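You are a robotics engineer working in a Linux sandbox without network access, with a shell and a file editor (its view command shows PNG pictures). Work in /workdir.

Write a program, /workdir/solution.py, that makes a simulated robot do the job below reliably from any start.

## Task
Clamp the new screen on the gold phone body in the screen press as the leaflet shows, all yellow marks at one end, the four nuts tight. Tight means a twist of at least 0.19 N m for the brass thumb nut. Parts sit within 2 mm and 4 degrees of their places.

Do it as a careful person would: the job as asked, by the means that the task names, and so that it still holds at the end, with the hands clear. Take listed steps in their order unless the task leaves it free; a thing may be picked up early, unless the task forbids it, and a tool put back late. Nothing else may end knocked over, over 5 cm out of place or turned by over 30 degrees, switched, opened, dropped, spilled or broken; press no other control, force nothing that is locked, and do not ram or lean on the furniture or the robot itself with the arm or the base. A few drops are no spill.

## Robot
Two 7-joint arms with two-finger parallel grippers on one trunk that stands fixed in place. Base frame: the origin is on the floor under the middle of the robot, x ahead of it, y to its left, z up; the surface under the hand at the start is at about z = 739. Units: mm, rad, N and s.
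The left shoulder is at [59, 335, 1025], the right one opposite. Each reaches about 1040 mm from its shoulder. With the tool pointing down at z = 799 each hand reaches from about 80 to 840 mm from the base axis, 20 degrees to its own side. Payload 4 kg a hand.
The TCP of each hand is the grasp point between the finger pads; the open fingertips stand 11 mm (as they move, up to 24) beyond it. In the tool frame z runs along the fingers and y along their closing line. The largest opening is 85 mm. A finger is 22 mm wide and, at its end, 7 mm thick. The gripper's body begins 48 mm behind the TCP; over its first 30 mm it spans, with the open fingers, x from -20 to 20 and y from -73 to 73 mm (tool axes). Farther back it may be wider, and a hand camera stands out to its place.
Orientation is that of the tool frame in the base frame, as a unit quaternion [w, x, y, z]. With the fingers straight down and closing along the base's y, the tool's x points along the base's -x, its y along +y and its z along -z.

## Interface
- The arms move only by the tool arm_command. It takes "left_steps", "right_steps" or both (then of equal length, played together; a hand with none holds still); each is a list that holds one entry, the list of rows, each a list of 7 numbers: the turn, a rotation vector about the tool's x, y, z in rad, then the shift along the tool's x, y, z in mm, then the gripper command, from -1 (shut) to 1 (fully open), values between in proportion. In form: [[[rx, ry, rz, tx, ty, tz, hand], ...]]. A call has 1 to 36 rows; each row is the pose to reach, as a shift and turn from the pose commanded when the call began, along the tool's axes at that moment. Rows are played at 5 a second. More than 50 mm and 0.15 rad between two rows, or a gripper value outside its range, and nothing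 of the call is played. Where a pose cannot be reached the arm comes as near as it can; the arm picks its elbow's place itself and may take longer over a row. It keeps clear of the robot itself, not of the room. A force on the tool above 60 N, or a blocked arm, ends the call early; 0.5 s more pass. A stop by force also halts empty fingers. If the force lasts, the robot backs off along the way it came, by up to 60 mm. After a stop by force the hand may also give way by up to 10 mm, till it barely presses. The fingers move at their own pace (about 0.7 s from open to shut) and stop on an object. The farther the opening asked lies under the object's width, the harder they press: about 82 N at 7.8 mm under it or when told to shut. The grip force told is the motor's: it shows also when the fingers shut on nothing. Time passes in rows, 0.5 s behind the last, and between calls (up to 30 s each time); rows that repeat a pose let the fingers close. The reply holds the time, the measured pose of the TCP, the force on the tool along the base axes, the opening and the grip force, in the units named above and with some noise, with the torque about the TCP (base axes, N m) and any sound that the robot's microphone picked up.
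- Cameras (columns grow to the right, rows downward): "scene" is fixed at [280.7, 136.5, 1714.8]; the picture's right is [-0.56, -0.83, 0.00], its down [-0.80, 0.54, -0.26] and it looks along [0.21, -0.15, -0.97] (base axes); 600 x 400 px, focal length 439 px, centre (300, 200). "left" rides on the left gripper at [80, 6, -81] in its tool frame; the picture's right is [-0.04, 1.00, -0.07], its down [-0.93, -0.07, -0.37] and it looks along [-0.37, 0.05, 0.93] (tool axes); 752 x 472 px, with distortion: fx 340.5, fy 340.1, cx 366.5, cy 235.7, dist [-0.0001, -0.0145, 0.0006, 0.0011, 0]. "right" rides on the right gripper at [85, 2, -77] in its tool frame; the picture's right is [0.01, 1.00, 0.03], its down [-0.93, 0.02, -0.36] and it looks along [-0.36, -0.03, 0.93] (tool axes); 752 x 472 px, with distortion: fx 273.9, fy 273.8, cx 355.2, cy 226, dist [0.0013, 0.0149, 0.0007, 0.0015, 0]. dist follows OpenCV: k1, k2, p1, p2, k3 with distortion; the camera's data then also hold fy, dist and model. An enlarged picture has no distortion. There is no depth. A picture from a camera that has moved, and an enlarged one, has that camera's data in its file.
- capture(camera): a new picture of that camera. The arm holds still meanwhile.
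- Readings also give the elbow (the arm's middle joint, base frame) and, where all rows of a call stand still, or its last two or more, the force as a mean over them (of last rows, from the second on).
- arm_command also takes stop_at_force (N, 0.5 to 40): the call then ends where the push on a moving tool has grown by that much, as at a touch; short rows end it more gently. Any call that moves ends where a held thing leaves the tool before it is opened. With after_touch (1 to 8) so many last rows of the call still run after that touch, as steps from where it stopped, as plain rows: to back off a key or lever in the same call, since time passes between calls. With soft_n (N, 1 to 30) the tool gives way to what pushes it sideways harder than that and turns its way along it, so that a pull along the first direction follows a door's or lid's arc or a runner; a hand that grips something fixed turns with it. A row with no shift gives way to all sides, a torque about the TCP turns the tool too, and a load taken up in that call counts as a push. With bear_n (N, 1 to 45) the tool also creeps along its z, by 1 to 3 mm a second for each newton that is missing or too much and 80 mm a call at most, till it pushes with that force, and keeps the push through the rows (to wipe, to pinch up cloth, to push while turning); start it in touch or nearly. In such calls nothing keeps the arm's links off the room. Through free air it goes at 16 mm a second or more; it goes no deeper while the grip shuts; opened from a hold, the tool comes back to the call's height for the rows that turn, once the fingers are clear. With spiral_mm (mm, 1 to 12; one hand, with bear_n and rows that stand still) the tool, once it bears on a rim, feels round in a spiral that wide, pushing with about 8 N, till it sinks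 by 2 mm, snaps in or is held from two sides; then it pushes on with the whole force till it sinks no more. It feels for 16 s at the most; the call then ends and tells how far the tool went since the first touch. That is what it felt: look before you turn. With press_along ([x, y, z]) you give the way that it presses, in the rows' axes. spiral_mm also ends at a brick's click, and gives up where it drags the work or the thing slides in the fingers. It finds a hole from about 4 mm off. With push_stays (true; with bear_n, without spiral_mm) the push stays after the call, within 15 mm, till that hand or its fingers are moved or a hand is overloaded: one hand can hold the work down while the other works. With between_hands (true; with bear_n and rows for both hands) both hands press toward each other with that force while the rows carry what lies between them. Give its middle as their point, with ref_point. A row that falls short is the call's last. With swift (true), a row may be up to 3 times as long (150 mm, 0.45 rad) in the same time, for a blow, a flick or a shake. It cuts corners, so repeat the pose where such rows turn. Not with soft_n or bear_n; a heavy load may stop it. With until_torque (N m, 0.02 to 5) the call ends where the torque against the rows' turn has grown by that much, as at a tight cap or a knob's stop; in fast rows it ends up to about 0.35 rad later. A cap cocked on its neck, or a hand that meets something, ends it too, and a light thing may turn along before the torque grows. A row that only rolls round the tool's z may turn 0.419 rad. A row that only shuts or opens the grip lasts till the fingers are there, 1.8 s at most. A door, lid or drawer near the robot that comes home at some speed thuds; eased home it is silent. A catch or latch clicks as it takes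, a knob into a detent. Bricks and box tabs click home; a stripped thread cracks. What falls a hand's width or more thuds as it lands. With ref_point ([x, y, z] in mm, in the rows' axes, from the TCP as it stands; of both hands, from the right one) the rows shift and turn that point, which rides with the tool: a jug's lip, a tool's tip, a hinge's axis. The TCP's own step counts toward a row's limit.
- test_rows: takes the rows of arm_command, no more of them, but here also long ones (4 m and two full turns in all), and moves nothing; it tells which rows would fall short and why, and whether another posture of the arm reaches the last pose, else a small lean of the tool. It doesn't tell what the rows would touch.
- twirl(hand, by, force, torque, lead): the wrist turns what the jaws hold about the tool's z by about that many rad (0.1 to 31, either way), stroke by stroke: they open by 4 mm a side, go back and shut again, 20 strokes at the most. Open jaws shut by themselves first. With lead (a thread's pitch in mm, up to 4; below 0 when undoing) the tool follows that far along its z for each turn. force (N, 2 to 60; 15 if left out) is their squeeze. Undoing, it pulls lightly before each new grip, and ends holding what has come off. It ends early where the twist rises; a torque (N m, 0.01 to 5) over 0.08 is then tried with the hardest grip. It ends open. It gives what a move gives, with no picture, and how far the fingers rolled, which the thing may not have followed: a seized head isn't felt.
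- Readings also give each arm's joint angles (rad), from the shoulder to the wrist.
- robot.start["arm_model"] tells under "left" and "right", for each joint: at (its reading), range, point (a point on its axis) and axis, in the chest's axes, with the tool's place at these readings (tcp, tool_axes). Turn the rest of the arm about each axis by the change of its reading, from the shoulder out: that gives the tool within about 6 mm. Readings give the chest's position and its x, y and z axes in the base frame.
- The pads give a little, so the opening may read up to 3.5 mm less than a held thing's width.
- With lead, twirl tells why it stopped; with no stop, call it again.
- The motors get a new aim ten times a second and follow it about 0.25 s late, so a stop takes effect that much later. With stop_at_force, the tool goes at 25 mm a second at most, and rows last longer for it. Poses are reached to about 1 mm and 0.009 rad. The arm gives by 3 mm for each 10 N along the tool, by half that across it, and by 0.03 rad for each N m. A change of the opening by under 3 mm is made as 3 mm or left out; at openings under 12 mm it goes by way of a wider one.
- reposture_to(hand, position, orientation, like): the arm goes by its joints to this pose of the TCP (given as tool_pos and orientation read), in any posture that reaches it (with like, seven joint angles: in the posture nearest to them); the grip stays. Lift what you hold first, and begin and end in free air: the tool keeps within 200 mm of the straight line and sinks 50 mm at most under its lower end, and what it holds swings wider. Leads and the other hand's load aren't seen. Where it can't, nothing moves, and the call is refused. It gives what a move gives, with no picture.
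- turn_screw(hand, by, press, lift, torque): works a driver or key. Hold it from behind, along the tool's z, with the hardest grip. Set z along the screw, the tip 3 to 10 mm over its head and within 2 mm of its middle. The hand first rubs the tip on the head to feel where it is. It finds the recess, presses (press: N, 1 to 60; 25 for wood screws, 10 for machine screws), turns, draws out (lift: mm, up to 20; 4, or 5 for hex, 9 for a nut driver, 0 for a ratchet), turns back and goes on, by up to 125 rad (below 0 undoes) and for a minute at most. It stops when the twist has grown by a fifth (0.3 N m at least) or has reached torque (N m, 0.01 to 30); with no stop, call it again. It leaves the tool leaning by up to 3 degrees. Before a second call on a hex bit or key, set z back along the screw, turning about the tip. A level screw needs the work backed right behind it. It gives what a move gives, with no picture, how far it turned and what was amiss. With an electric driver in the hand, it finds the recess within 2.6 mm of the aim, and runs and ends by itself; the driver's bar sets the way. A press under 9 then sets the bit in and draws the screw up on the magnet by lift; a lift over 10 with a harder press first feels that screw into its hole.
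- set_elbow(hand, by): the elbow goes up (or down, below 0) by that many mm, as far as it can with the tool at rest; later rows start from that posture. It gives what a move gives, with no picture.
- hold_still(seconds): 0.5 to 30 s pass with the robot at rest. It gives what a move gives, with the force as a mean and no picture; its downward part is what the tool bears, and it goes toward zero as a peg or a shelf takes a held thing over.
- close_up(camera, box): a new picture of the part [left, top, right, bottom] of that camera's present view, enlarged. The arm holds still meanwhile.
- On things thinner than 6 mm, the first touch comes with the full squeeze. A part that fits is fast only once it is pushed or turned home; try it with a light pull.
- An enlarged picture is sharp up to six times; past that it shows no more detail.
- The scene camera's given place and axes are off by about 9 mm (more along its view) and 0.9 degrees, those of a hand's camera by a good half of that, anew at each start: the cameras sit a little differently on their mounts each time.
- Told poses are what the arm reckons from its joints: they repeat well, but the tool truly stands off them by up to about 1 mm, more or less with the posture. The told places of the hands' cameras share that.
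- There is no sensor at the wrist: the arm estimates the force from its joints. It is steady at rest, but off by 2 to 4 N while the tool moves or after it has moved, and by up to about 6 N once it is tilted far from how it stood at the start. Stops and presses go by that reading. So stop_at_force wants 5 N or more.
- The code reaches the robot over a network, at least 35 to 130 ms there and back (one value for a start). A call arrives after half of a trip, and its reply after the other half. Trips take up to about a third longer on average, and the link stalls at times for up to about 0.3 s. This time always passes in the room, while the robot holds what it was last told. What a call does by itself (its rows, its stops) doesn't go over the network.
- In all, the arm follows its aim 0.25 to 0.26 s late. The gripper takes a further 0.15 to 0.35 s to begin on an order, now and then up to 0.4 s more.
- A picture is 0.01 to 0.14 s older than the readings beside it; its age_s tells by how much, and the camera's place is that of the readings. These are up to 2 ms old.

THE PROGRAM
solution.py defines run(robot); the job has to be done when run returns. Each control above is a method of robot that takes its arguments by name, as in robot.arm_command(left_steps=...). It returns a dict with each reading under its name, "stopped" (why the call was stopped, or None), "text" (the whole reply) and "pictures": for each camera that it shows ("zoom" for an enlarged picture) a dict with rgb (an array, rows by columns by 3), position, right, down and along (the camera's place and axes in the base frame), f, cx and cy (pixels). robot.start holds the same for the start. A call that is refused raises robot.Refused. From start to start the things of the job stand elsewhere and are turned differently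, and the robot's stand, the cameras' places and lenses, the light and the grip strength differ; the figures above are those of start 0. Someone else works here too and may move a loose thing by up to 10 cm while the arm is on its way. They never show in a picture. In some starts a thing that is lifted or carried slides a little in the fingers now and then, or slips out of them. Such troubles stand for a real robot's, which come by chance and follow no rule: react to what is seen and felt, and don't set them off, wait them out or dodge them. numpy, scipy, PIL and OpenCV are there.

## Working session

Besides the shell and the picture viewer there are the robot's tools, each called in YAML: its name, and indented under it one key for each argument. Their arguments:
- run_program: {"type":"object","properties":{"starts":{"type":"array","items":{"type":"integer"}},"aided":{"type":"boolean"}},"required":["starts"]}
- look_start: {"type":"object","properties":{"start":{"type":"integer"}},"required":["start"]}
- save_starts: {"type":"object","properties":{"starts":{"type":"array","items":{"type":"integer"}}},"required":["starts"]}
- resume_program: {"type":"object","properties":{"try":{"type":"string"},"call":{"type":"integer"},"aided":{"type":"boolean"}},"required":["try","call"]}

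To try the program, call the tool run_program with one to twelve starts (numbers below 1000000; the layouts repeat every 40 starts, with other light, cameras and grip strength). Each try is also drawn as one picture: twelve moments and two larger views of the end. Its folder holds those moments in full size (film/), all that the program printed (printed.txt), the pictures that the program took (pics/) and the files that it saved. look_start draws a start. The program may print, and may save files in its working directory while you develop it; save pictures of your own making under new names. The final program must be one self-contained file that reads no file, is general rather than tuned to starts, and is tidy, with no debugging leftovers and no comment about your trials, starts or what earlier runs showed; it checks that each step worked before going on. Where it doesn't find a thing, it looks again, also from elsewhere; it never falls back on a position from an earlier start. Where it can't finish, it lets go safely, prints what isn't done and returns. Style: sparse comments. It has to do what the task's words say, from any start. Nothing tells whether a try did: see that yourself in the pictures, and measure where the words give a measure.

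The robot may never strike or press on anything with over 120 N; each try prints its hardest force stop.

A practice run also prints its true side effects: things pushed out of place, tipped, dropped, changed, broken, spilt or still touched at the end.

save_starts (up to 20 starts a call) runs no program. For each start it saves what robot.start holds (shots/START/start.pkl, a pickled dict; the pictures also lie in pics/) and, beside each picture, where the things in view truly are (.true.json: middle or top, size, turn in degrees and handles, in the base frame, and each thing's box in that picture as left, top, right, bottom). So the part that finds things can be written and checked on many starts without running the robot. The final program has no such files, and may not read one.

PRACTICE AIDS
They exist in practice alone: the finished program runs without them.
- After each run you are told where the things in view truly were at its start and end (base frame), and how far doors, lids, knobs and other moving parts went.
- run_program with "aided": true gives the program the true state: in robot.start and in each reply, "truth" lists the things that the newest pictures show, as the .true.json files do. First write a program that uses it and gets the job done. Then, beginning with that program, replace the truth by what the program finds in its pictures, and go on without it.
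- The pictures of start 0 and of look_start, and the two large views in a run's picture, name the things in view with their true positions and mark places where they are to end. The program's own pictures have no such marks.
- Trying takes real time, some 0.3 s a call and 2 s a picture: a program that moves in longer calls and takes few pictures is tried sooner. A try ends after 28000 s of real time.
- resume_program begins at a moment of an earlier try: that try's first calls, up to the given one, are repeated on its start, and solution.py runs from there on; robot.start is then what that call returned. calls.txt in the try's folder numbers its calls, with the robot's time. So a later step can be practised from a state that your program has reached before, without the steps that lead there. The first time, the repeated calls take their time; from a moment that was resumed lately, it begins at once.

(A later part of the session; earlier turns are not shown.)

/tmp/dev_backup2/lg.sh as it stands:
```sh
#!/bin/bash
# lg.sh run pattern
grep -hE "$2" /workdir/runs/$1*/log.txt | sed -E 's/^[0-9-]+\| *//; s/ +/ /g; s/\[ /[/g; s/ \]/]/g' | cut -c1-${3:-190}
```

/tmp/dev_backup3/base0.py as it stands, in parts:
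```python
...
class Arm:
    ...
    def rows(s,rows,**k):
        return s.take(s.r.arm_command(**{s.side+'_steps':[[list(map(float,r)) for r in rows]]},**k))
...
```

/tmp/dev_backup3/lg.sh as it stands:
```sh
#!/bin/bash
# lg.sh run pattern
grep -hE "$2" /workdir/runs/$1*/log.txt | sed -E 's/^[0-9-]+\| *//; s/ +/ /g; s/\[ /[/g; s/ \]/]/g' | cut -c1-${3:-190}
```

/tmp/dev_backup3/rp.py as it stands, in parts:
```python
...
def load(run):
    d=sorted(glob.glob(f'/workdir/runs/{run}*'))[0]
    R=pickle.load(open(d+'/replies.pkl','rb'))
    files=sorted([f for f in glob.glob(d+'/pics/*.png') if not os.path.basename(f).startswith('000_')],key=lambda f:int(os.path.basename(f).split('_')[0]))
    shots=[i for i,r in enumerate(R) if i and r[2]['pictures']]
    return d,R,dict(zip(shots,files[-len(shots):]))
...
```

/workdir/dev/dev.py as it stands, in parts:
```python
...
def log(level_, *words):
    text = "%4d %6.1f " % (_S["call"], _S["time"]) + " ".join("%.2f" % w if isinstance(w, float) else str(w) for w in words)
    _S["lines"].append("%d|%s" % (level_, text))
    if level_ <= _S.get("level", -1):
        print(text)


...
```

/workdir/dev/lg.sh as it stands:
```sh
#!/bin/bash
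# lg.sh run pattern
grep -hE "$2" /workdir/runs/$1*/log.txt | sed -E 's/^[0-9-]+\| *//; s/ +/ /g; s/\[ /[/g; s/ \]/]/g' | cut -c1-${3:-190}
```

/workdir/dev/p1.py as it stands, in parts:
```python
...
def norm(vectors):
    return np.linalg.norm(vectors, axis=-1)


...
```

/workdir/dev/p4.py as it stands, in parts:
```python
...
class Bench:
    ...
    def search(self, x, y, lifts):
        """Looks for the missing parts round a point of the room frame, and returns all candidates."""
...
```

```bash
cd /workdir; dev/lg.sh 016_start17 'twist|arc |RETRY' 150 | head -40; echo; dev/lg.sh 016_start8 'twist|arc |RETRY|press |placed' 150 | tail -42
```

```text
173 311.7 arc 157.50 12.00
236 499.6 twist 2085.00 [0.26 0.39 0.36 0.38 0.3] 0.06 T[0.6 0.8 4.9] yaw 47.0/32 tilt 0
247 514.3 twist 2115.00 [0.35 0.3 0.19 0.11 -0.02] -0.07 T[0.6 0.8 4.9] yaw 46.0/32 tilt 0
258 529.5 twist 2145.00 [0.32 0.32 0.16 0.07 0.02] -0.03 T[0.6 0.8 4.9] yaw 44.0/32 tilt 0
269 544.5 twist 2175.00 [0.25 0.28 0.13 0.04 0.01] -0.08 T[0.6 0.8 4.9] yaw 43.0/32 tilt 0
280 559.9 twist 2182.50 [0.14 0. -0.12 -0.21 0.23] -0.08 T[0.6 0.8 4.9] yaw 43.0/32 tilt 0
291 575.5 twist 2220.00 [0.14 0.16 0.15 -0.05 -0.07] -0.16 T[0.6 0.8 4.9] yaw 41.0/32 tilt 0
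302 589.5 twist 2220.00 [0.11 0.1 0. -0.04 -0.12] -0.08 T[0.6 0.8 4.9] yaw 41.0/32 tilt 0
313 604.5 twist 2257.50 [0.29 0.17 0.23 0.27 0.12] 0.03 T[0.6 0.8 4.9] yaw 39.0/32 tilt 0
324 620.1 twist 2295.00 [0.26 0.29 0.14 0.15 0.14] 0.04 T[1.6 0.8 4.9] yaw 38.0/32 tilt 0
335 634.4 twist 2295.00 [0.19 0.14 0.05 -0.02 -0.2] -0.14 T[1.6 0.8 4.9] yaw 38.0/32 tilt 0
346 650.5 twist 2332.50 [0.38 0.32 0.22 0.21 0.04] -0.04 T[1.6 0.8 4.9] yaw 36.0/32 tilt 0
357 666.3 twist 2370.00 [0.36 0.24 0.16 0.11 -0.01] -0.02 T[1.6 0.8 4.9] yaw 35.0/32 tilt 0
368 680.7 twist 2370.00 [0.2 0.22 0.25 0.12 -0.03] 0.03 T[1.6 0.8 4.9] yaw 35.0/32 tilt 0
379 694.6 twist 2377.50 [0.31 0.21 0.08 0.03 0.02] 0.05 T[1.6 0.8 4.9] yaw 34.0/32 tilt 0
398 734.4 twist 2677.50 [0.25 0.17 0.13 0.07 0.03] 0.00 T[1.6 0.8 4.9] yaw 32.0/32 tilt 0
409 748.6 twist 2677.50 [0.38 0.36 0.2 0.02 0.08] 0.10 T[1.6 0.8 4.9] yaw 31.0/32 tilt 0
420 763.1 twist 2677.50 [0.35 0.25 0.29 0.05 -0.03] -0.07 T[1.6 0.8 4.9] yaw 30.0/32 tilt 0
431 777.8 twist 2677.50 [0.32 0.31 0.25 0.05 0.01] -0.03 T[1.6 0.8 4.9] yaw 30.0/32 tilt 0
442 793.3 twist 2677.50 [0.4 0.33 0.32 0.11 -0.04] -0.08 T[1.6 0.8 4.9] yaw 29.0/32 tilt 0
453 806.3 twist 2677.50 [0.35 0.31 0.18 0.2 0.01] 0.00 T[1.6 0.8 4.9] yaw 28.0/32 tilt 0
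464 819.6 twist 2677.50 [0.47 0.37 0.33 0.2 0.07] 0.02 T[1.6 0.8 4.9] yaw 27.0/32 tilt 0
475 832.8 twist 2685.00 [0.48 0.29 0.23 0.22 0.11] 0.06 T[1.6 0.8 4.9] yaw 26.0/32 tilt 0
486 846.1 twist 2692.50 [0.27 0.14 0.28 0.05 0.1] 0.03 T[1.6 0.8 4.9] yaw 25.0/32 tilt 0
497 859.1 twist 2700.00 [0.37 0.37 0.29 0.1 0.03] 0.01 T[1.6 0.8 4.9] yaw 25.0/32 tilt 0
508 873.1 twist 2707.50 [0.36 0.28 0.17 0.17 0.] -0.09 T[1.6 0.8 4.9] yaw 24.0/32 tilt 0
519 886.3 twist 2715.00 [0.25 0.21 0.24 0.18 0.15] 0.06 T[1.6 0.8 4.9] yaw 23.0/32 tilt 0
530 901.3 twist 2722.50 [0.37 0.29 0.08 0. -0.05] -0.01 T[1.6 0.8 4.9] yaw 22.0/32 tilt 0
541 914.9 twist 2730.00 [0.32 0.35 0.25 0.17 0.14] 0.08 T[1.6 0.8 4.9] yaw 22.0/32 tilt 0
552 928.6 twist 2737.50 [0.28 0.2 0.15 0.05 0.08] -0.05 T[1.6 0.8 4.9] yaw 21.0/32 tilt 0
563 942.6 twist 2745.00 [0.28 0.33 0.15 0.07 0.06] -0.02 T[1.6 0.8 4.9] yaw 20.0/32 tilt 0
564 944.0 RETRY nut it does not get tight
573 959.9 arc 157.50 12.00
584 977.3 twist 135.00 [0.27 0.24 0.22 0.05 -0.01] -0.07 T[1.2 0.2 0.5] yaw 20.0/31 tilt 0
595 992.0 twist 150.00 [0.06 0.28 0.17 0.06 -0.03] -0.04 T[1.2 0.2 0.5] yaw 19.0/31 tilt 0
606 1005.7 twist 165.00 [0.32 0.24 0.21 0.02 0.] -0.05 T[1.2 0.2 0.5] yaw 18.0/31 tilt 0
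617 1019.7 twist 180.00 [0.37 0.25 0.17 0.15 0.] -0.06 T[1.2 0.2 0.5] yaw 18.0/31 tilt 0
628 1033.7 twist 195.00 [0.33 0.16 0.13 0.09 0.] -0.06 T[1.2 0.2 0.5] yaw 17.0/31 tilt 0
639 1049.0 twist 210.00 [0.29 0.32 0.16 0.09 -0.07] -0.09 T[1.2 0.2 0.5] yaw 16.0/31 tilt 0
650 1063.4 twist 225.00 [0.39 0.33 0.24 0.08 0.08] 0.05 T[1.2 0.2 0.5] yaw 16.0/31 tilt 0

63 116.3 placed mould off [0.28 -0.54 -0.76] [-0.23 -0.1 -0.15]
72 133.1 press 0.86 [-0.37 1.69 0.17] -0.39
78 141.7 press 0.89 [-0.09 0.18 -0.07] 0.00
78 141.7 placed body off [0.63 -0.13 0.75] [0.11 0.01 0.04]
105 200.2 press 0.85 [-0.02 -0. 0.12] -0.06
111 208.8 press 0.91 [0.02 -0.27 -0.16] 0.06
111 208.8 placed screen off [0.13 -0.75 0.69] [-0.1 -0.27 -0.19]
124 236.8 press 0.64 [0.52 -1.01 0.41] 0.41
133 252.1 press 0.87 [-0.28 -0.25 0.76] -0.05
133 252.1 placed foam off [-0.2 -0.75 -0.06] [-0.04 -0.03 -0.33]
141 264.8 press 0.84 [0.16 -0.06 0.82] 0.02
147 272.6 press 0.88 [-0.32 -0.05 0.85] 0.00
147 272.6 placed plate off [0.42 0.31 0.54] [-0.1 0.4 -0.04]
155 287.6 press 0.93 [0.48 0.66 0.99] 0.00
161 296.1 press 0.93 [-0.14 0.16 0.85] 0.01
161 296.1 placed bar off [0.53 -0.49 -0.17] [-0.08 -0.39 -0.35]
170 314.3 press 0.90 [-0.04 0.67 -0.36] -0.39
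176 322.2 press 0.88 [-0.08 -0.01 -0.42] -0.04
176 322.2 placed bar off [0.01 -0.48 -0.73] [0.05 0.8 -0.06]
182 337.0 RETRY nut the fingers did not get hold
197 367.7 press 0.85 [0.34 -1.59 0.87] 0.42
202 376.6 arc 322.50 0.00
232 477.0 twist 1905.00 [0.25 0.36 0.4 0.56] 0.04 T[0.5 1. 4.7] yaw -113.0/14 tilt 0
234 478.7 press 0.79 [0.5 -0.52 0.75] -1.15
234 478.7 placed nut off [-0.03 0.37 -0.34] [0.08 0.37 92.5]
242 494.1 press 0.77 [-0.21 -0.18 0.59] 0.05
248 510.8 arc 322.50 0.00
276 601.2 twist 1777.50 [0.54 0.55] 0.03 T[1.9 -1.2 4.4] yaw 44.0/-2 tilt 0
278 602.9 press 0.86 [0.6 -1.01 0.41] -1.35
278 602.9 placed nut off [0.21 -0.08 -0.04] [-0.2 0.43 63.77]
287 621.1 press 0.80 [-0.3 1.71 -0.07] -0.36
292 631.3 arc 135.00 20.00
303 650.4 twist 210.00 [0.15 0.09 0.16 0.01 0.21] 0.23 T[1.3 0. 0.4] yaw -98.0/-94 tilt 0
363 808.8 twist 1815.00 [0.56 -0.03 0.36 0.65] -0.01 T[1.3 1. 4.4] yaw 72.0/-94 tilt 0
365 810.4 press 0.73 [0.44 0.29 0.17] -0.17
365 810.4 placed nut off [-0.21 -0.14 -0.73] [0.61 1.34 124.25]
373 828.9 press 0.89 [-0.03 -0.25 0.48] 0.02
379 841.2 arc 322.50 0.00
390 862.1 twist 247.50 [0.11 0.03 0.14 0.24 0.22] 0.08 T[1.2 0.4 1.8] yaw -177.0/-94 tilt 0
414 939.9 twist 1747.50 [0.47 0.53] 0.14 T[1.2 0.4 4.8] yaw 115.0/-94 tilt 0
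416 941.5 press 0.75 [0.67 -0.5 -0.29] 0.03
416 941.5 placed nut off [-0.31 0. -0.07] [0.02 0.17 124.25]
```

View /workdir/runs/016_start8/film.png

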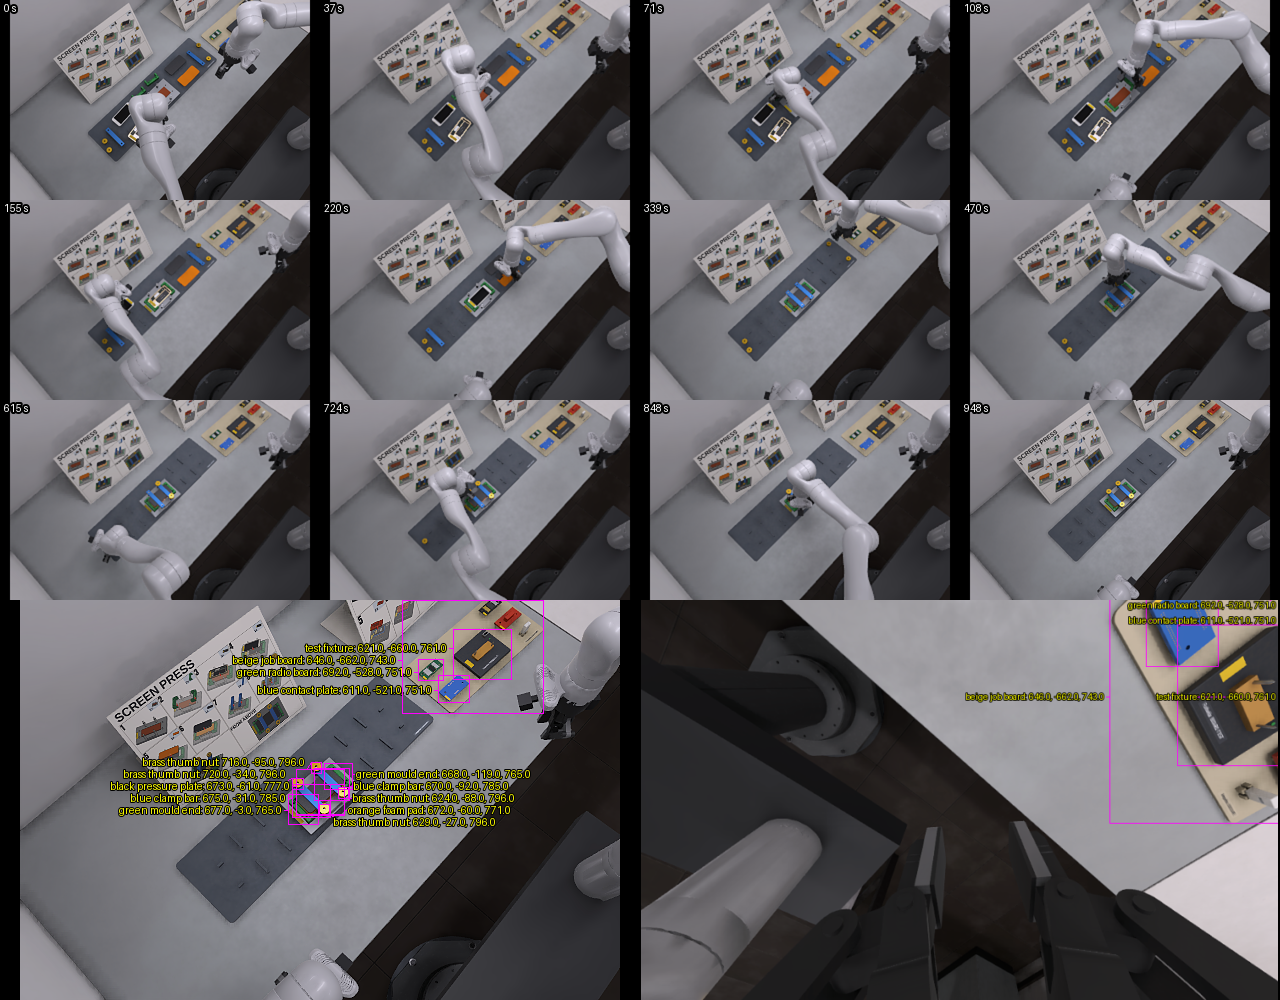

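```bash
cd /workdir && cat > dev/nuts.py <<'E'
import sys;sys.path.insert(0,'/workdir/dev')
from rp import *
d,R,F=load(sys.argv[1])
for a in sys.argv[2:]:
  a,b=map(int,a.split('-'));print()
  for i in range(a,b+1):
    n,k,r=R[i]
    if n!='arm_command': continue
    s='left' if 'left_steps' in k else 'right';rows=np.array(k[s+'_steps'][0]);p=r[s+'_tool_pos']
    T=r.get('truth') or []
    t=[(t['yaw'],t['centre'][2]) for t in T if 'nut' in t['name'] and abs(t['centre'][0]-p[0])+abs(t['centre'][1]-p[1])<20]
    if r[s+'_opening']<28: print(i,len(rows),'r%.0f'%np.degrees(np.linalg.norm(rows[-1,:3])),'g%.0f'%((rows[-1,6]+1)*42.5),r[s+'_opening'],r[s+'_grasp_force'],'z',p[2],'F',*r[s+'_ft_force'],'T',*r[s+'_ft_torque'],t,'STOP' if r['stopped'] else '')
E
python dev/nuts.py 016_start17 218-258; python dev/nuts.py 016_start8 223-232 270-276 354-363 408-414
```

```text
220 1 r0 g17 24.3 34.5 z 824.3 F 1.1 1.1 -1.4 T -0.21 -0.01 0.0 [(4.0, 803.0)] 
221 20 r150 g17 24.3 34.0 z 823.7 F 0.1 0.3 -3.3 T -0.12 -0.11 -0.16 [(-147.0, 803.0)] 
224 1 r0 g17 22.7 26.9 z 824.7 F 3.6 1.8 -3.4 T -0.1 0.1 -0.12 [(-150.0, 803.0)] 
225 20 r150 g17 22.7 27.1 z 824.2 F 2.7 0.0 -2.0 T 0.08 -0.08 -0.03 [(61.0, 802.0)] 
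228 1 r0 g17 24.3 34.4 z 824.4 F 0.5 1.5 -2.8 T -0.21 -0.1 -0.1 [(61.0, 802.0)] 
229 20 r150 g17 22.7 30.4 z 824.1 F -0.8 1.9 -2.8 T -0.21 -0.23 -0.26 [(57.0, 802.0)] STOP
230 1 r0 g0 22.7 29.7 z 824.1 F -1.6 0.8 -1.8 T -0.22 -0.11 -0.12 [(58.0, 802.0)] 
231 2 r6 g0 22.7 30.4 z 824.0 F 1.4 -0.2 -1.7 T 0.04 0.09 0.26 [(54.0, 802.0)] 
232 2 r6 g0 23.2 30.2 z 824.0 F 1.4 1.0 -1.6 T -0.26 -0.08 0.39 [(49.0, 802.0)] 
233 2 r6 g0 23.7 32.2 z 824.0 F 1.9 -1.2 -1.7 T 0.14 -0.01 0.36 [(48.0, 802.0)] 
234 2 r6 g0 24.3 33.9 z 823.9 F 0.6 1.3 -2.2 T -0.13 -0.14 0.38 [(48.0, 802.0)] 
235 2 r6 g0 24.3 34.7 z 823.8 F 1.7 -0.8 -3.4 T 0.13 0.13 0.3 [(47.0, 802.0)] 
239 1 r0 g17 24.3 34.0 z 824.6 F 0.9 0.0 -2.4 T -0.05 0.06 -0.02 [(47.0, 802.0)] 
240 20 r150 g17 22.7 30.0 z 824.4 F 1.2 -0.3 -2.4 T -0.02 -0.16 0.07 [(47.0, 802.0)] STOP
241 1 r0 g0 22.7 30.0 z 824.4 F 0.7 -0.7 -2.2 T -0.01 -0.09 0.08 [(47.0, 802.0)] 
242 2 r6 g0 23.7 31.6 z 824.4 F 1.3 0.5 -1.9 T -0.19 -0.19 0.35 [(47.0, 802.0)] 
243 2 r6 g0 24.0 33.5 z 824.3 F 2.7 1.5 -2.7 T -0.15 -0.06 0.3 [(46.0, 802.0)] 
244 2 r6 g0 24.3 34.8 z 824.2 F 0.5 0.3 -2.8 T -0.03 -0.07 0.19 [(46.0, 802.0)] 
245 2 r6 g0 24.3 34.5 z 824.2 F -0.6 -0.2 -1.8 T 0.04 -0.22 0.11 [(46.0, 802.0)] 
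246 2 r6 g0 24.3 33.8 z 824.0 F 1.3 0.8 -1.4 T -0.02 -0.04 -0.02 [(46.0, 802.0)] 
250 1 r0 g17 24.3 33.9 z 825.1 F 0.3 1.7 -1.6 T -0.29 -0.09 0.02 [(46.0, 802.0)] 
251 20 r150 g17 22.7 29.8 z 824.2 F 2.2 -0.3 -1.5 T -0.11 0.1 -0.07 [(45.0, 802.0)] STOP
252 1 r0 g0 22.7 29.6 z 824.2 F 1.9 -1.0 -1.4 T -0.12 0.16 0.0 [(45.0, 802.0)] 
253 2 r6 g0 23.7 31.6 z 824.1 F 2.3 0.4 -1.6 T -0.26 -0.06 0.32 [(45.0, 802.0)] 
254 2 r6 g0 24.0 33.1 z 824.1 F 2.7 1.5 -1.4 T -0.27 0.04 0.32 [(45.0, 802.0)] 
255 2 r6 g0 24.3 34.5 z 824.0 F -0.6 1.7 -3.5 T -0.23 -0.31 0.16 [(44.0, 802.0)] 
256 2 r6 g0 24.3 34.3 z 824.1 F -1.6 1.0 -2.7 T -0.24 -0.48 0.07 [(44.0, 802.0)] 
257 2 r6 g0 24.3 34.5 z 824.1 F -1.5 0.3 -2.0 T -0.14 -0.38 0.02 [(44.0, 802.0)] 

225 1 r0 g17 23.8 52.8 z 814.7 F -1.8 -1.8 1.3 T 0.33 -0.42 -0.02 [(118.0, 796.0)] 
226 14 r315 g17 23.8 52.3 z 814.5 F -1.5 -0.7 0.8 T -0.03 -0.24 0.03 [(-90.0, 796.0)] STOP
227 1 r0 g0 23.8 86.1 z 814.5 F -0.1 -0.5 0.7 T 0.09 -0.1 0.03 [(-90.0, 796.0)] 
228 2 r6 g0 23.8 85.3 z 814.5 F 0.6 1.1 1.0 T -0.29 0.11 0.25 [(-95.0, 796.0)] 
229 2 r6 g0 23.8 85.6 z 814.5 F -3.2 -2.8 3.8 T 0.73 -0.56 0.36 [(-101.0, 796.0)] 
230 2 r6 g0 23.8 85.2 z 814.3 F -2.1 -3.5 -1.2 T 0.18 0.11 0.4 [(-107.0, 796.0)] 
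231 2 r6 g0 23.8 85.5 z 814.3 F -3.3 -2.5 2.2 T -0.08 0.06 0.56 [(-113.0, 796.0)] 

271 1 r0 g17 24.8 66.8 z 815.4 F 0.0 -0.7 0.3 T 0.18 -0.13 0.16 [(135.0, 796.0)] 
272 14 r315 g17 24.8 66.8 z 815.2 F -5.7 -0.8 4.2 T -0.08 -1.02 -0.08 [(54.0, 796.0)] STOP
273 1 r0 g0 24.8 86.7 z 815.2 F -3.3 -2.4 3.7 T 0.15 -0.94 0.21 [(55.0, 796.0)] 
274 2 r6 g0 24.8 86.7 z 815.3 F -7.6 -1.5 4.6 T 0.14 -0.95 0.54 [(50.0, 796.0)] 
275 2 r6 g0 24.8 86.4 z 815.2 F -5.4 0.4 3.2 T -0.25 -0.57 0.55 [(44.0, 796.0)] 

356 1 r0 g17 24.4 60.2 z 818.7 F 1.0 0.7 0.6 T -0.04 0.01 0.03 [(180.0, 796.0)] 
357 17 r127 g17 24.4 59.6 z 818.6 F 2.1 1.8 0.2 T -0.45 -0.07 0.25 [(93.0, 796.0)] STOP
358 1 r0 g0 24.4 85.6 z 818.6 F 4.2 2.5 -0.7 T -0.51 0.19 0.28 [(93.0, 796.0)] 
359 2 r6 g0 24.4 86.5 z 818.6 F 1.6 1.8 -0.7 T -0.31 -0.09 0.56 [(88.0, 796.0)] 
360 2 r6 g0 24.4 85.5 z 818.8 F 0.5 -1.0 1.3 T 0.19 0.15 -0.03 [(83.0, 796.0)] 
361 2 r6 g0 24.4 84.7 z 818.4 F 3.2 -1.7 -0.1 T -0.38 0.15 0.36 [(78.0, 796.0)] 
362 2 r6 g0 24.4 85.7 z 818.5 F 1.7 -2.8 -0.6 T -0.18 -0.34 0.65 [(73.0, 796.0)] 

409 1 r0 g17 24.4 52.2 z 816.7 F 0.2 0.9 -0.3 T -0.16 -0.07 0.08 [(2.0, 796.0)] 
410 14 r315 g17 24.4 52.0 z 816.3 F 1.7 -1.2 0.5 T 0.01 -0.02 -0.22 [(126.0, 796.0)] STOP
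411 1 r0 g0 24.4 85.5 z 816.2 F -1.1 0.9 1.0 T 0.19 -0.63 0.02 [(126.0, 796.0)] 
412 2 r6 g0 24.4 85.5 z 816.2 F -2.2 1.2 1.4 T 0.02 -0.54 0.47 [(121.0, 796.0)] 
413 2 r6 g0 24.4 85.0 z 816.1 F 1.0 -1.4 -0.6 T 0.12 0.15 0.53 [(116.0, 796.0)] 
```

```bash
cd /workdir && python - <<'E'
import sys;sys.path.insert(0,'dev')
from rp import *
for run in ['016_start17','016_start8','015_start4','015_start10','014_start19','014_start2','014_start1/','013_start3']:
    d,R,F=load(run.rstrip('/'))
    o=[];last={}
    for i,(n,k,r) in enumerate(R[:330]):
        if n!='arm_command': continue
        s='left' if 'left_steps' in k else 'right';rows=np.array(k[s+'_steps'][0]);g=(rows[-1,6]+1)*42.5
        if len(rows)==1 and r[s+'_opening']>g+2 and last.get(s)!=g: o.append('%s%.0f:%.1f>%.0f'%(s[0],r[s+'_opening'],r[s+'_opening']-g,r[s+'_grasp_force']))
        last[s]=g
    print(run,*o[:26])
E
```

```text
016_start17 l72:4.8>20 r72:4.8>21 r55:4.4>20 l55:4.4>20 r28:7.2>3 l54:4.9>20 l19:4.5>20 r19:4.5>20 r24:6.2>27 r23:6.1>27 r24:7.7>34 r24:7.7>35 r23:6.1>27 r24:7.7>34 r24:7.7>34 r23:6.1>27 r24:7.7>34 r24:7.7>34 r23:6.1>27 r24:7.7>34 r24:7.7>34 r23:6.1>27 r24:7.7>34 r23:22.7>30 r24:7.7>34 r23:22.7>30
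016_start8 l72:4.6>43 r72:4.6>43 l55:4.4>32 l55:4.4>33 l55:4.4>34 r54:4.9>34 r19:4.6>30 l19:4.6>34 r24:5.8>41 r24:7.3>52 r24:7.3>59 r24:7.3>52 r24:7.3>52 r24:7.0>51 r24:7.0>53 r24:23.8>86 r25:6.5>51 r25:8.0>68 r25:8.0>68 r25:8.0>67 r25:8.0>68 r25:8.0>67 r25:8.0>67 r25:24.8>87 l23:4.8>36 l24:7.3>52
015_start4 r14:4.3>23 r75:4.1>22 r75:4.1>22 r75:4.1>21 l57:4.1>22 l57:4.1>21 l57:4.1>21 l57:4.1>21 r56:4.6>22 r56:4.6>22 r20:4.3>21 l20:4.8>22
015_start10 l75:4.4>39 l75:4.4>39 r75:4.4>39 r26:26.1>79 r14:4.4>39 r57:4.3>38 r57:4.3>38 l57:4.3>38 l57:4.3>39 l56:4.7>39 l56:4.7>39
014_start19 l13:4.6>22 l72:4.9>23 r55:4.5>23 l55:4.5>18 l54:4.6>20 l19:4.6>18 l19:4.6>18 r19:4.6>17 l24:5.9>23 l24:7.8>32 r23:4.5>23 r23:6.0>27 l24:6.3>27 l24:7.8>32 r24:6.3>25 r24:6.3>27
014_start2 r15:4.6>26 r80:4.8>27 l61:4.3>26 r61:4.3>25 l61:4.3>22 r60:4.9>27 r21:4.5>27 l22:4.8>26
014_start1/ l9:4.4>22 l15:4.4>17 r15:4.4>16 l62:4.6>18 l62:4.6>18 l62:4.6>18 r61:4.6>18 r22:4.5>18 l22:4.5>18 r28:6.1>30 r26:6.1>24 r26:4.6>18 r28:8.1>30 l27:5.8>24 l27:6.9>30 l27:5.8>24 l26:5.6>24
013_start3 l14:4.3>26 r14:4.3>27 r60:4.1>25 l60:4.1>24 l59:4.1>31 l59:4.1>31 l21:4.3>30 r21:4.3>30 r25:4.2>30 r25:5.7>37 r27:6.0>37 r27:7.5>55 r27:26.7>55 l26:5.4>36 l26:6.9>38 l27:6.0>37 l25:6.0>37
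```

```bash
cd /workdir && python - <<'E'
import sys,re;sys.path.insert(0,'dev')
from rp import *
np.set_printoptions(precision=2,suppress=True,linewidth=170)
for run in ['016_start17','016_start8','015_start4','015_start10','014_start19','013_start3']:
    d,R,F=load(run)
    for side in ('left','right'):
        v=[];dg=[];prev=None;st=[]
        for i,(n,k,r) in enumerate(R):
            if n!='arm_command' or side+'_steps' not in k: continue
            rows=np.array(k[side+'_steps'][0]);g=(rows[-1,6]+1)*42.5;t=r[side+'_ft_torque'][2]
            free=r[side+'_opening']<g+2
            if free:
                v.append(t)
                if len(rows)==1 and prev is not None: dg.append(t-prev)
            elif 'until_torque' in k and not r['stopped']: st.append(t)
            prev=t if free or r[side+'_opening']>30 else None
        print(run,side,len(v),'mean %.3f sd %.3f max %.2f'%(np.mean(v),np.std(v),np.abs(v).max()),'| grip-only diff sd %.3f'%np.std(dg),len(dg),'| strokes',len(st),'%.2f %.2f'%(np.mean(st),np.std(st)) if st else '')
o=[]
for l in open('runs/016_start17/log.txt'):
    m=re.search(r'twist (\S+) \[(.*?)\] (\S+)',l)
    if m:
        t=np.array(m[2].split(),float);o.append((t[1:]+t[:-1]).max()/2)
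print(np.array(o))
E
dev/lg.sh 016_start17 'stroke' 60 | awk '{printf "%s%s ", $4, ($6=="stopped"?"*":"")}'
```

```text
016_start17 left 28 mean 0.001 sd 0.083 max 0.24 | grip-only diff sd 0.025 3 | strokes 0 
016_start17 right 373 mean -0.047 sd 0.072 max 0.24 | grip-only diff sd 0.038 9 | strokes 24 -0.10 0.08
016_start8 left 89 mean 0.067 sd 0.104 max 0.29 | grip-only diff sd 0.019 4 | strokes 17 0.09 0.08
016_start8 right 81 mean 0.073 sd 0.089 max 0.28 | grip-only diff sd 0.079 12 | strokes 12 0.09 0.07
015_start4 left 259 mean -0.033 sd 0.081 max 0.29 | grip-only diff sd 0.028 14 | strokes 5 0.01 0.07
015_start4 right 694 mean -0.053 sd 0.080 max 0.30 | grip-only diff sd 0.081 40 | strokes 18 -0.00 0.10
015_start10 left 444 mean 0.118 sd 0.117 max 0.58 | grip-only diff sd 0.066 44 | strokes 24 0.15 0.08
015_start10 right 625 mean -0.065 sd 0.128 max 0.74 | grip-only diff sd 0.071 37 | strokes 16 -0.09 0.07
014_start19 left 61 mean -0.028 sd 0.077 max 0.33 | grip-only diff sd 0.018 5 | strokes 6 0.01 0.07
014_start19 right 65 mean 0.019 sd 0.083 max 0.19 | grip-only diff sd 0.059 9 | strokes 5 0.04 0.08
013_start3 left 47 mean -0.143 sd 0.083 max 0.34 | grip-only diff sd 0.059 3 | strokes 5 -0.15 0.06
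013_start3 right 56 mean 0.085 sd 0.108 max 0.48 | grip-only diff sd 0.059 8 | strokes 5 0.09 0.07
[0.38 0.32 0.32 0.27 0.07 0.15 0.11 0.25 0.28 0.17 0.35 0.3  0.23 0.26 0.21 0.37 0.3  0.32 0.36 0.33 0.42 0.39 0.21 0.37 0.32 0.23 0.33 0.33 0.24 0.31 0.26 0.23 0.28
 0.31 0.24 0.3  0.36 0.29 0.37 0.28 0.27 0.28 0.26 0.28 0.28 0.26 0.29 0.29 0.29 0.24 0.25 0.31 0.38 0.33 0.29 0.36 0.28 0.37 0.29 0.15 0.33 0.42 0.32 0.26 0.42 0.33
 0.31 0.34 0.34 0.36 0.27 0.23 0.34 0.39 0.23 0.31 0.37 0.24 0.17 0.09 0.24 0.11 0.28 0.06 0.3  0.18 0.23 0.23 0.03 0.15]
150.00 150.00 150.00 150.00 150.00 150.00 150.00 150.00 150.00 150.00 150.00 150.00 150.00 15.00* 30.00* 30.00* 30.00* 7.50* 37.50* 0.00* 37.50* 37.50* 0.00* 37.50* 37.50* 0.00* 7.50* 150.00 150.00 0.00* 0.00* 0.00* 0.00* 0.00* 0.00* 0.00* 7.50* 7.50* 7.50* 7.50* 7.50* 7.50* 7.50* 7.50* 7.50* 15.00* 15.00* 15.00* 15.00* 15.00* 15.00* 15.00* 15.00* 15.00* 15.00* 22.50* 15.00* 22.50* 22.50* 22.50* 22.50* 22.50* 22.50* 22.50* 22.50* 22.50* 22.50* 22.50* 22.50* 22.50* 22.50* 22.50* 30.00* 22.50* 22.50* 22.50* 22.50* 30.00* 30.00* 30.00* 30.00* 30.00* 30.00* 30.00* 30.00* 30.00* 30.00* 30.00* 30.00* 30.00* 30.00* 52.50* 292.50 292.50 292.50 292.50 292.50 292.50 142.50* 22.50* 120.00* 22.50* 22.50* 120.00* 30.00* 30.00* 30.00* 30.00* 120.00* 7.50* 30.00* 45.00* 
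```

```bash
cd /workdir && cat > dev/calls.sh <<'E'
#!/bin/bash
# calls.sh run from to [width]
sed -E 's/^[0-9-]+\| *//; s/ +/ /g; s/\[ /[/g; s/ \]/]/g' /workdir/runs/$1/log.txt | awk -v a=$2 -v b=$3 '$1>=a && $1<=b && !/ cand | try /' | cut -c1-${4:-170}
E
chmod +x dev/calls.sh; dev/calls.sh 016_start8 176 192; dev/lg.sh 016_start17 'gripped|placed|down |plan ' 140 | head -40
```

```text
176 322.2 locate bar (30.9 -0.0 34.6 y89.9 s0.8) 0.87 c1.00 [-0.02 -0.39 -0.78] [0.02 0.8 -0.1] T[1.1 -0.1 -0.5] yaw -92.0/-2 tilt 0
176 322.2 press 0.88 [-0.08 -0.01 -0.42] -0.04
176 322.2 placed bar off [0.01 -0.48 -0.73] [0.05 0.8 -0.06]
176 322.2 plan nut ways_to_seat 5.5 right w 24/34 [-1.48 -2.56 14.44] tilt 7 lean 0 roll 205 | tilt 7 lean 0 roll 204 | (30.5 45.7 49.0 y30.0 s0.0)
177 327.3 move left 15 err [-0.4 -0.67 -0.85] [0.08 0.14 0.09] F [0. 0. 0.8] open 26.7 T 0.11 roll 212/215 
178 330.4 move right 12 err [0.26 0.29 -1.48] [-0.28 -0.14 0.24] F [-0.3 0.1 1.1] open 34.0 T 0.11 roll 212/205 
179 330.4 locate nut (356.3 54.2 0.5 y3.2 s0.1) 0.97 c1.00 [0.84 -0.31 0.17] [-0. 0.02 0.01] T[-0.5 -0.9 0.9] yaw 163.0/-88 tilt 0
180 334.4 move right 16 err [-0.46 -0.55 -0.99] [-0.02 -0.07 -0.09] F [-0.1 -0.3 1.] open 34.0 T 0.14 roll 212/205 
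181 335.7 move right 1 err [0.28 -0.29 -0.09] [-0.02 -0.05 -0.07] F [-0.4 -1.7 1.1] open 18.2 T 0.12 roll 212/205 
181 335.7 gripped nut 23.8 18.2 [-0.4 -1.7 1.1] [0.14 -0.45 -0.39]
182 337.0 move right 1 err [0.19 -0.2 0.04] [-0.01 -0.04 -0.05] F [-0.5 -1.7 1.] open 34.0 T 0.12 roll 212/205 
182 337.0 RETRY nut the fingers did not get hold
183 338.6 move right 5 err [0.39 0.38 -0.18] [-0.01 -0.03 -0.03] F [1.7 -2.2 0.] open 34.0 T -0.05 roll 212/204 
184 343.1 move right 19 err [0.34 0.2 0.14] [-0.03 -0.32 -0.18] F [-0.6 -0.8 0.8] open 85.1 T -0.02 roll 317/323 
186 345.5 move right 8 err [-0.94 -0.48 -0.54] [0.27 -0.09 0.13] F [-2.2 -1. 0.9] open 85.1 T 0.15 roll 294/294 
188 349.1 move right 14 err [-0.1 0.42 -0.14] [-0.28 -0.21 0.16] F [0.2 0.4 0.9] open 85.1 T 0.04 roll 227/224 
189 349.1 inspect nut (356.3 54.2 0.5 y3.2 s0.1) 3 0.95 (327.1 96.9 0.1 y-32.9 s0.4) T[-0.9 -0. 0.5] yaw 160.0/-125 tilt 0
189 349.1 plan nut ways_to_seat 4.9 right w 24/34 [-0. -2.95 14.44] tilt 7 lean -0 roll 214 | tilt 7 lean 0 roll 204 | (30.5 45.7 49.0 y0.0 s0.0)
190 354.3 move right 8 err [-0.14 -0.04 -0.01] [0.29 -0.02 0.03] F [-0.8 -1.4 -0.3] open 34.0 T 0.16 roll 217/213 
191 354.3 locate nut (327.6 97.3 0.5 y-32.8 s0.3) 0.95 c1.00 [0.19 0.56 0.35] [-0.02 -0.06 0.01] T[-0.5 -0.5 0.9] yaw 160.0/-125 tilt 0
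192 358.4 move right 16 err [1.11 -0.28 0.11] [-0.05 -0.12 0.02] F [-0.8 1.2 0.6] open 34.0 T 0.05 roll 218/213 
34 59.6 plan mould ways_to_seat 7.5 left w 72/82 [-0. -3.78 7.37] tilt 21 lean -0 roll 218 | tilt 21 lean -0 roll 90 | (-65.7 -0.0 18.8 y-90
38 71.3 gripped mould 71.7 72.0 [-0.8 0.5 1.1] [0.18 -0.15 0.43]
45 83.0 down mould [0.45 0.27 -0.58] [-2.4 -1. 2.8]
48 86.4 placed mould off [-0.37 0.03 -0.46] [0.22 -0.13 -0.18]
48 86.4 plan mould ways_to_seat 9.2 right w 72/82 [0. 5.72 6.67] tilt 14 lean 0 roll 179 | tilt 14 lean -0 roll 305 | (65.7 0.0 18.8 y90.0 s
54 102.3 gripped mould 71.7 72.0 [0.5 -0.4 -0.7] [0.02 0.03 0.67]
61 114.7 down mould [0.36 0.18 0.16] [-3.1 -1. 4.6]
64 118.0 placed mould off [0.28 -0.02 -0.44] [0.26 -0.1 -0.07]
64 118.0 plan body ways_to_seat 5.2 right w 55/65 [-0. 0. 13.57] tilt -0 lean -0 roll 313 | tilt -0 lean 0 roll 122 | (0.0 -0.0 12.1 y0.0 s0
68 126.1 gripped body 54.8 54.7 [1.1 -1.5 -2.3] [0.24 -0.25 -0.16]
76 142.3 down body [0.47 0.47 0.21] [-1. -0.6 4.1]
79 145.6 placed body off [-0.54 0.52 0.67] [0.05 -0.16 -0.1]
79 145.6 plan screen ways_to_seat 10.0 left w 55/65 [0. -1.76 13.94] tilt -0 lean -5 roll 101 | tilt 0 lean -5 roll 115 | (0.0 0.0 14.7 y-0.
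84 158.7 gripped screen 54.8 54.7 [-1.4 0.7 1.9] [0.32 0.05 -0.29]
91 168.9 down screen [0.14 -0.01 0.88] [-4.1 2.3 6.1]
94 172.8 placed screen off [0.56 0.97 0.69] [-0.17 -0.11 0.03]
94 172.8 plan foam ways_to_seat 5.1 right w 54/64 [-0. 0. 15.69] tilt -0 lean 0 roll 109 | tilt -0 lean 0 roll 122 | (0.0 0.0 19.5 y-0.0 s0.
110 203.2 down foam [0.25 0.17 -0.45] [2.3 -1.1 -2.2]
116 209.6 placed foam off [-0.87 0.41 0.24] [0.05 0.19 0.17]
116 209.6 plan plate ways_to_seat 5.6 left w 54/64 [-2.49 0. 14.99] tilt 7 lean -0 roll 112 | tilt 7 lean -0 roll 109 | (0.0 -0.0 27.1 y0.0 
121 222.1 gripped plate 53.7 54.1 [-0.8 0.7 0.3] [-0.14 -0.21 -0.18]
128 231.4 down plate [0.3 -0.03 0.22] [-1.2 0.6 1.2]
131 234.2 placed plate off [0.25 0.01 0.83] [-0.13 -0.63 -0.17]
131 234.2 plan bar ways_to_seat 4.5 left w 19/29 [-2.98 0. 20.13] tilt 7 lean 0 roll 191 | tilt 7 lean 0 roll 204 | (-30.3 0.0 35.5 y90.0 s0
135 243.8 gripped bar 18.9 18.9 [-2.5 0.2 0.9] [-0.51 0.17 -0.55]
142 254.0 down bar [0.62 -0.24 -0.33] [-1.1 1.2 5.6]
145 257.7 placed bar off [0.16 -0.6 -0.72] [-0.43 -0.16 0.14]
145 257.7 plan bar ways_to_seat 4.6 right w 19/29 [0. -0. 18.97] tilt 0 lean -0 roll 213 | tilt 0 lean 0 roll 210 | (30.3 -0.0 35.5 y90.0 s0
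150 269.8 gripped bar 18.9 18.9 [-1.2 -1.7 -1.6] [-0.8 -0.39 -0.4]
157 279.5 down bar [0.59 0.3 0.39] [0.4 -1.1 1.5]
160 282.8 placed bar off [0.65 0.3 -0.51] [0.3 -0.1 -0.17]
160 282.8 plan nut ways_to_seat 5.3 right w 24/34 [-1.48 -2.56 14.53] tilt 7 lean -0 roll 220 | tilt 7 lean 0 roll 211 | (30.3 45.4 48.7 y30
164 291.9 gripped nut 23.6 24.3 [-0.2 0.8 -1.8] [-0.59 0.5 -0.46]
171 304.3 down nut [0.3 0.04 0.97] [-4.3 -0.5 2.9]
571 956.0 plan nut ways_to_seat 2.3 right w 24/34 [-2.56 1.48 14.53] tilt 7 lean 0 roll 203 | tilt 7 lean 0 roll 211 | (30.3 45.4 48.7 y120.
573 959.9 placed nut off [-0.05 -0.11 0.27] [-0.23 -0.1 7.89]
1076 1637.5 plan nut ways_to_seat 2.2 right w 24/34 [-2.56 1.48 14.53] tilt 7 lean 0 roll 205 | tilt 7 lean 0 roll 212 | (30.3 45.4 48.7 y12
1078 1641.5 placed nut off [-0.12 -0.1 0.15] [-0.34 -0.19 6.91]
1102 1676.4 placed nut off [-0.01 -0.13 0.04] [0.01 0.23 -22.65]
1102 1676.4 plan nut ways_to_seat 3.9 right w 24/34 [0. 0. 13.37] tilt 0 lean -0 roll 213 | tilt 0 lean 0 roll 214 | (30.3 -45.4 48.7 y30.0 
```

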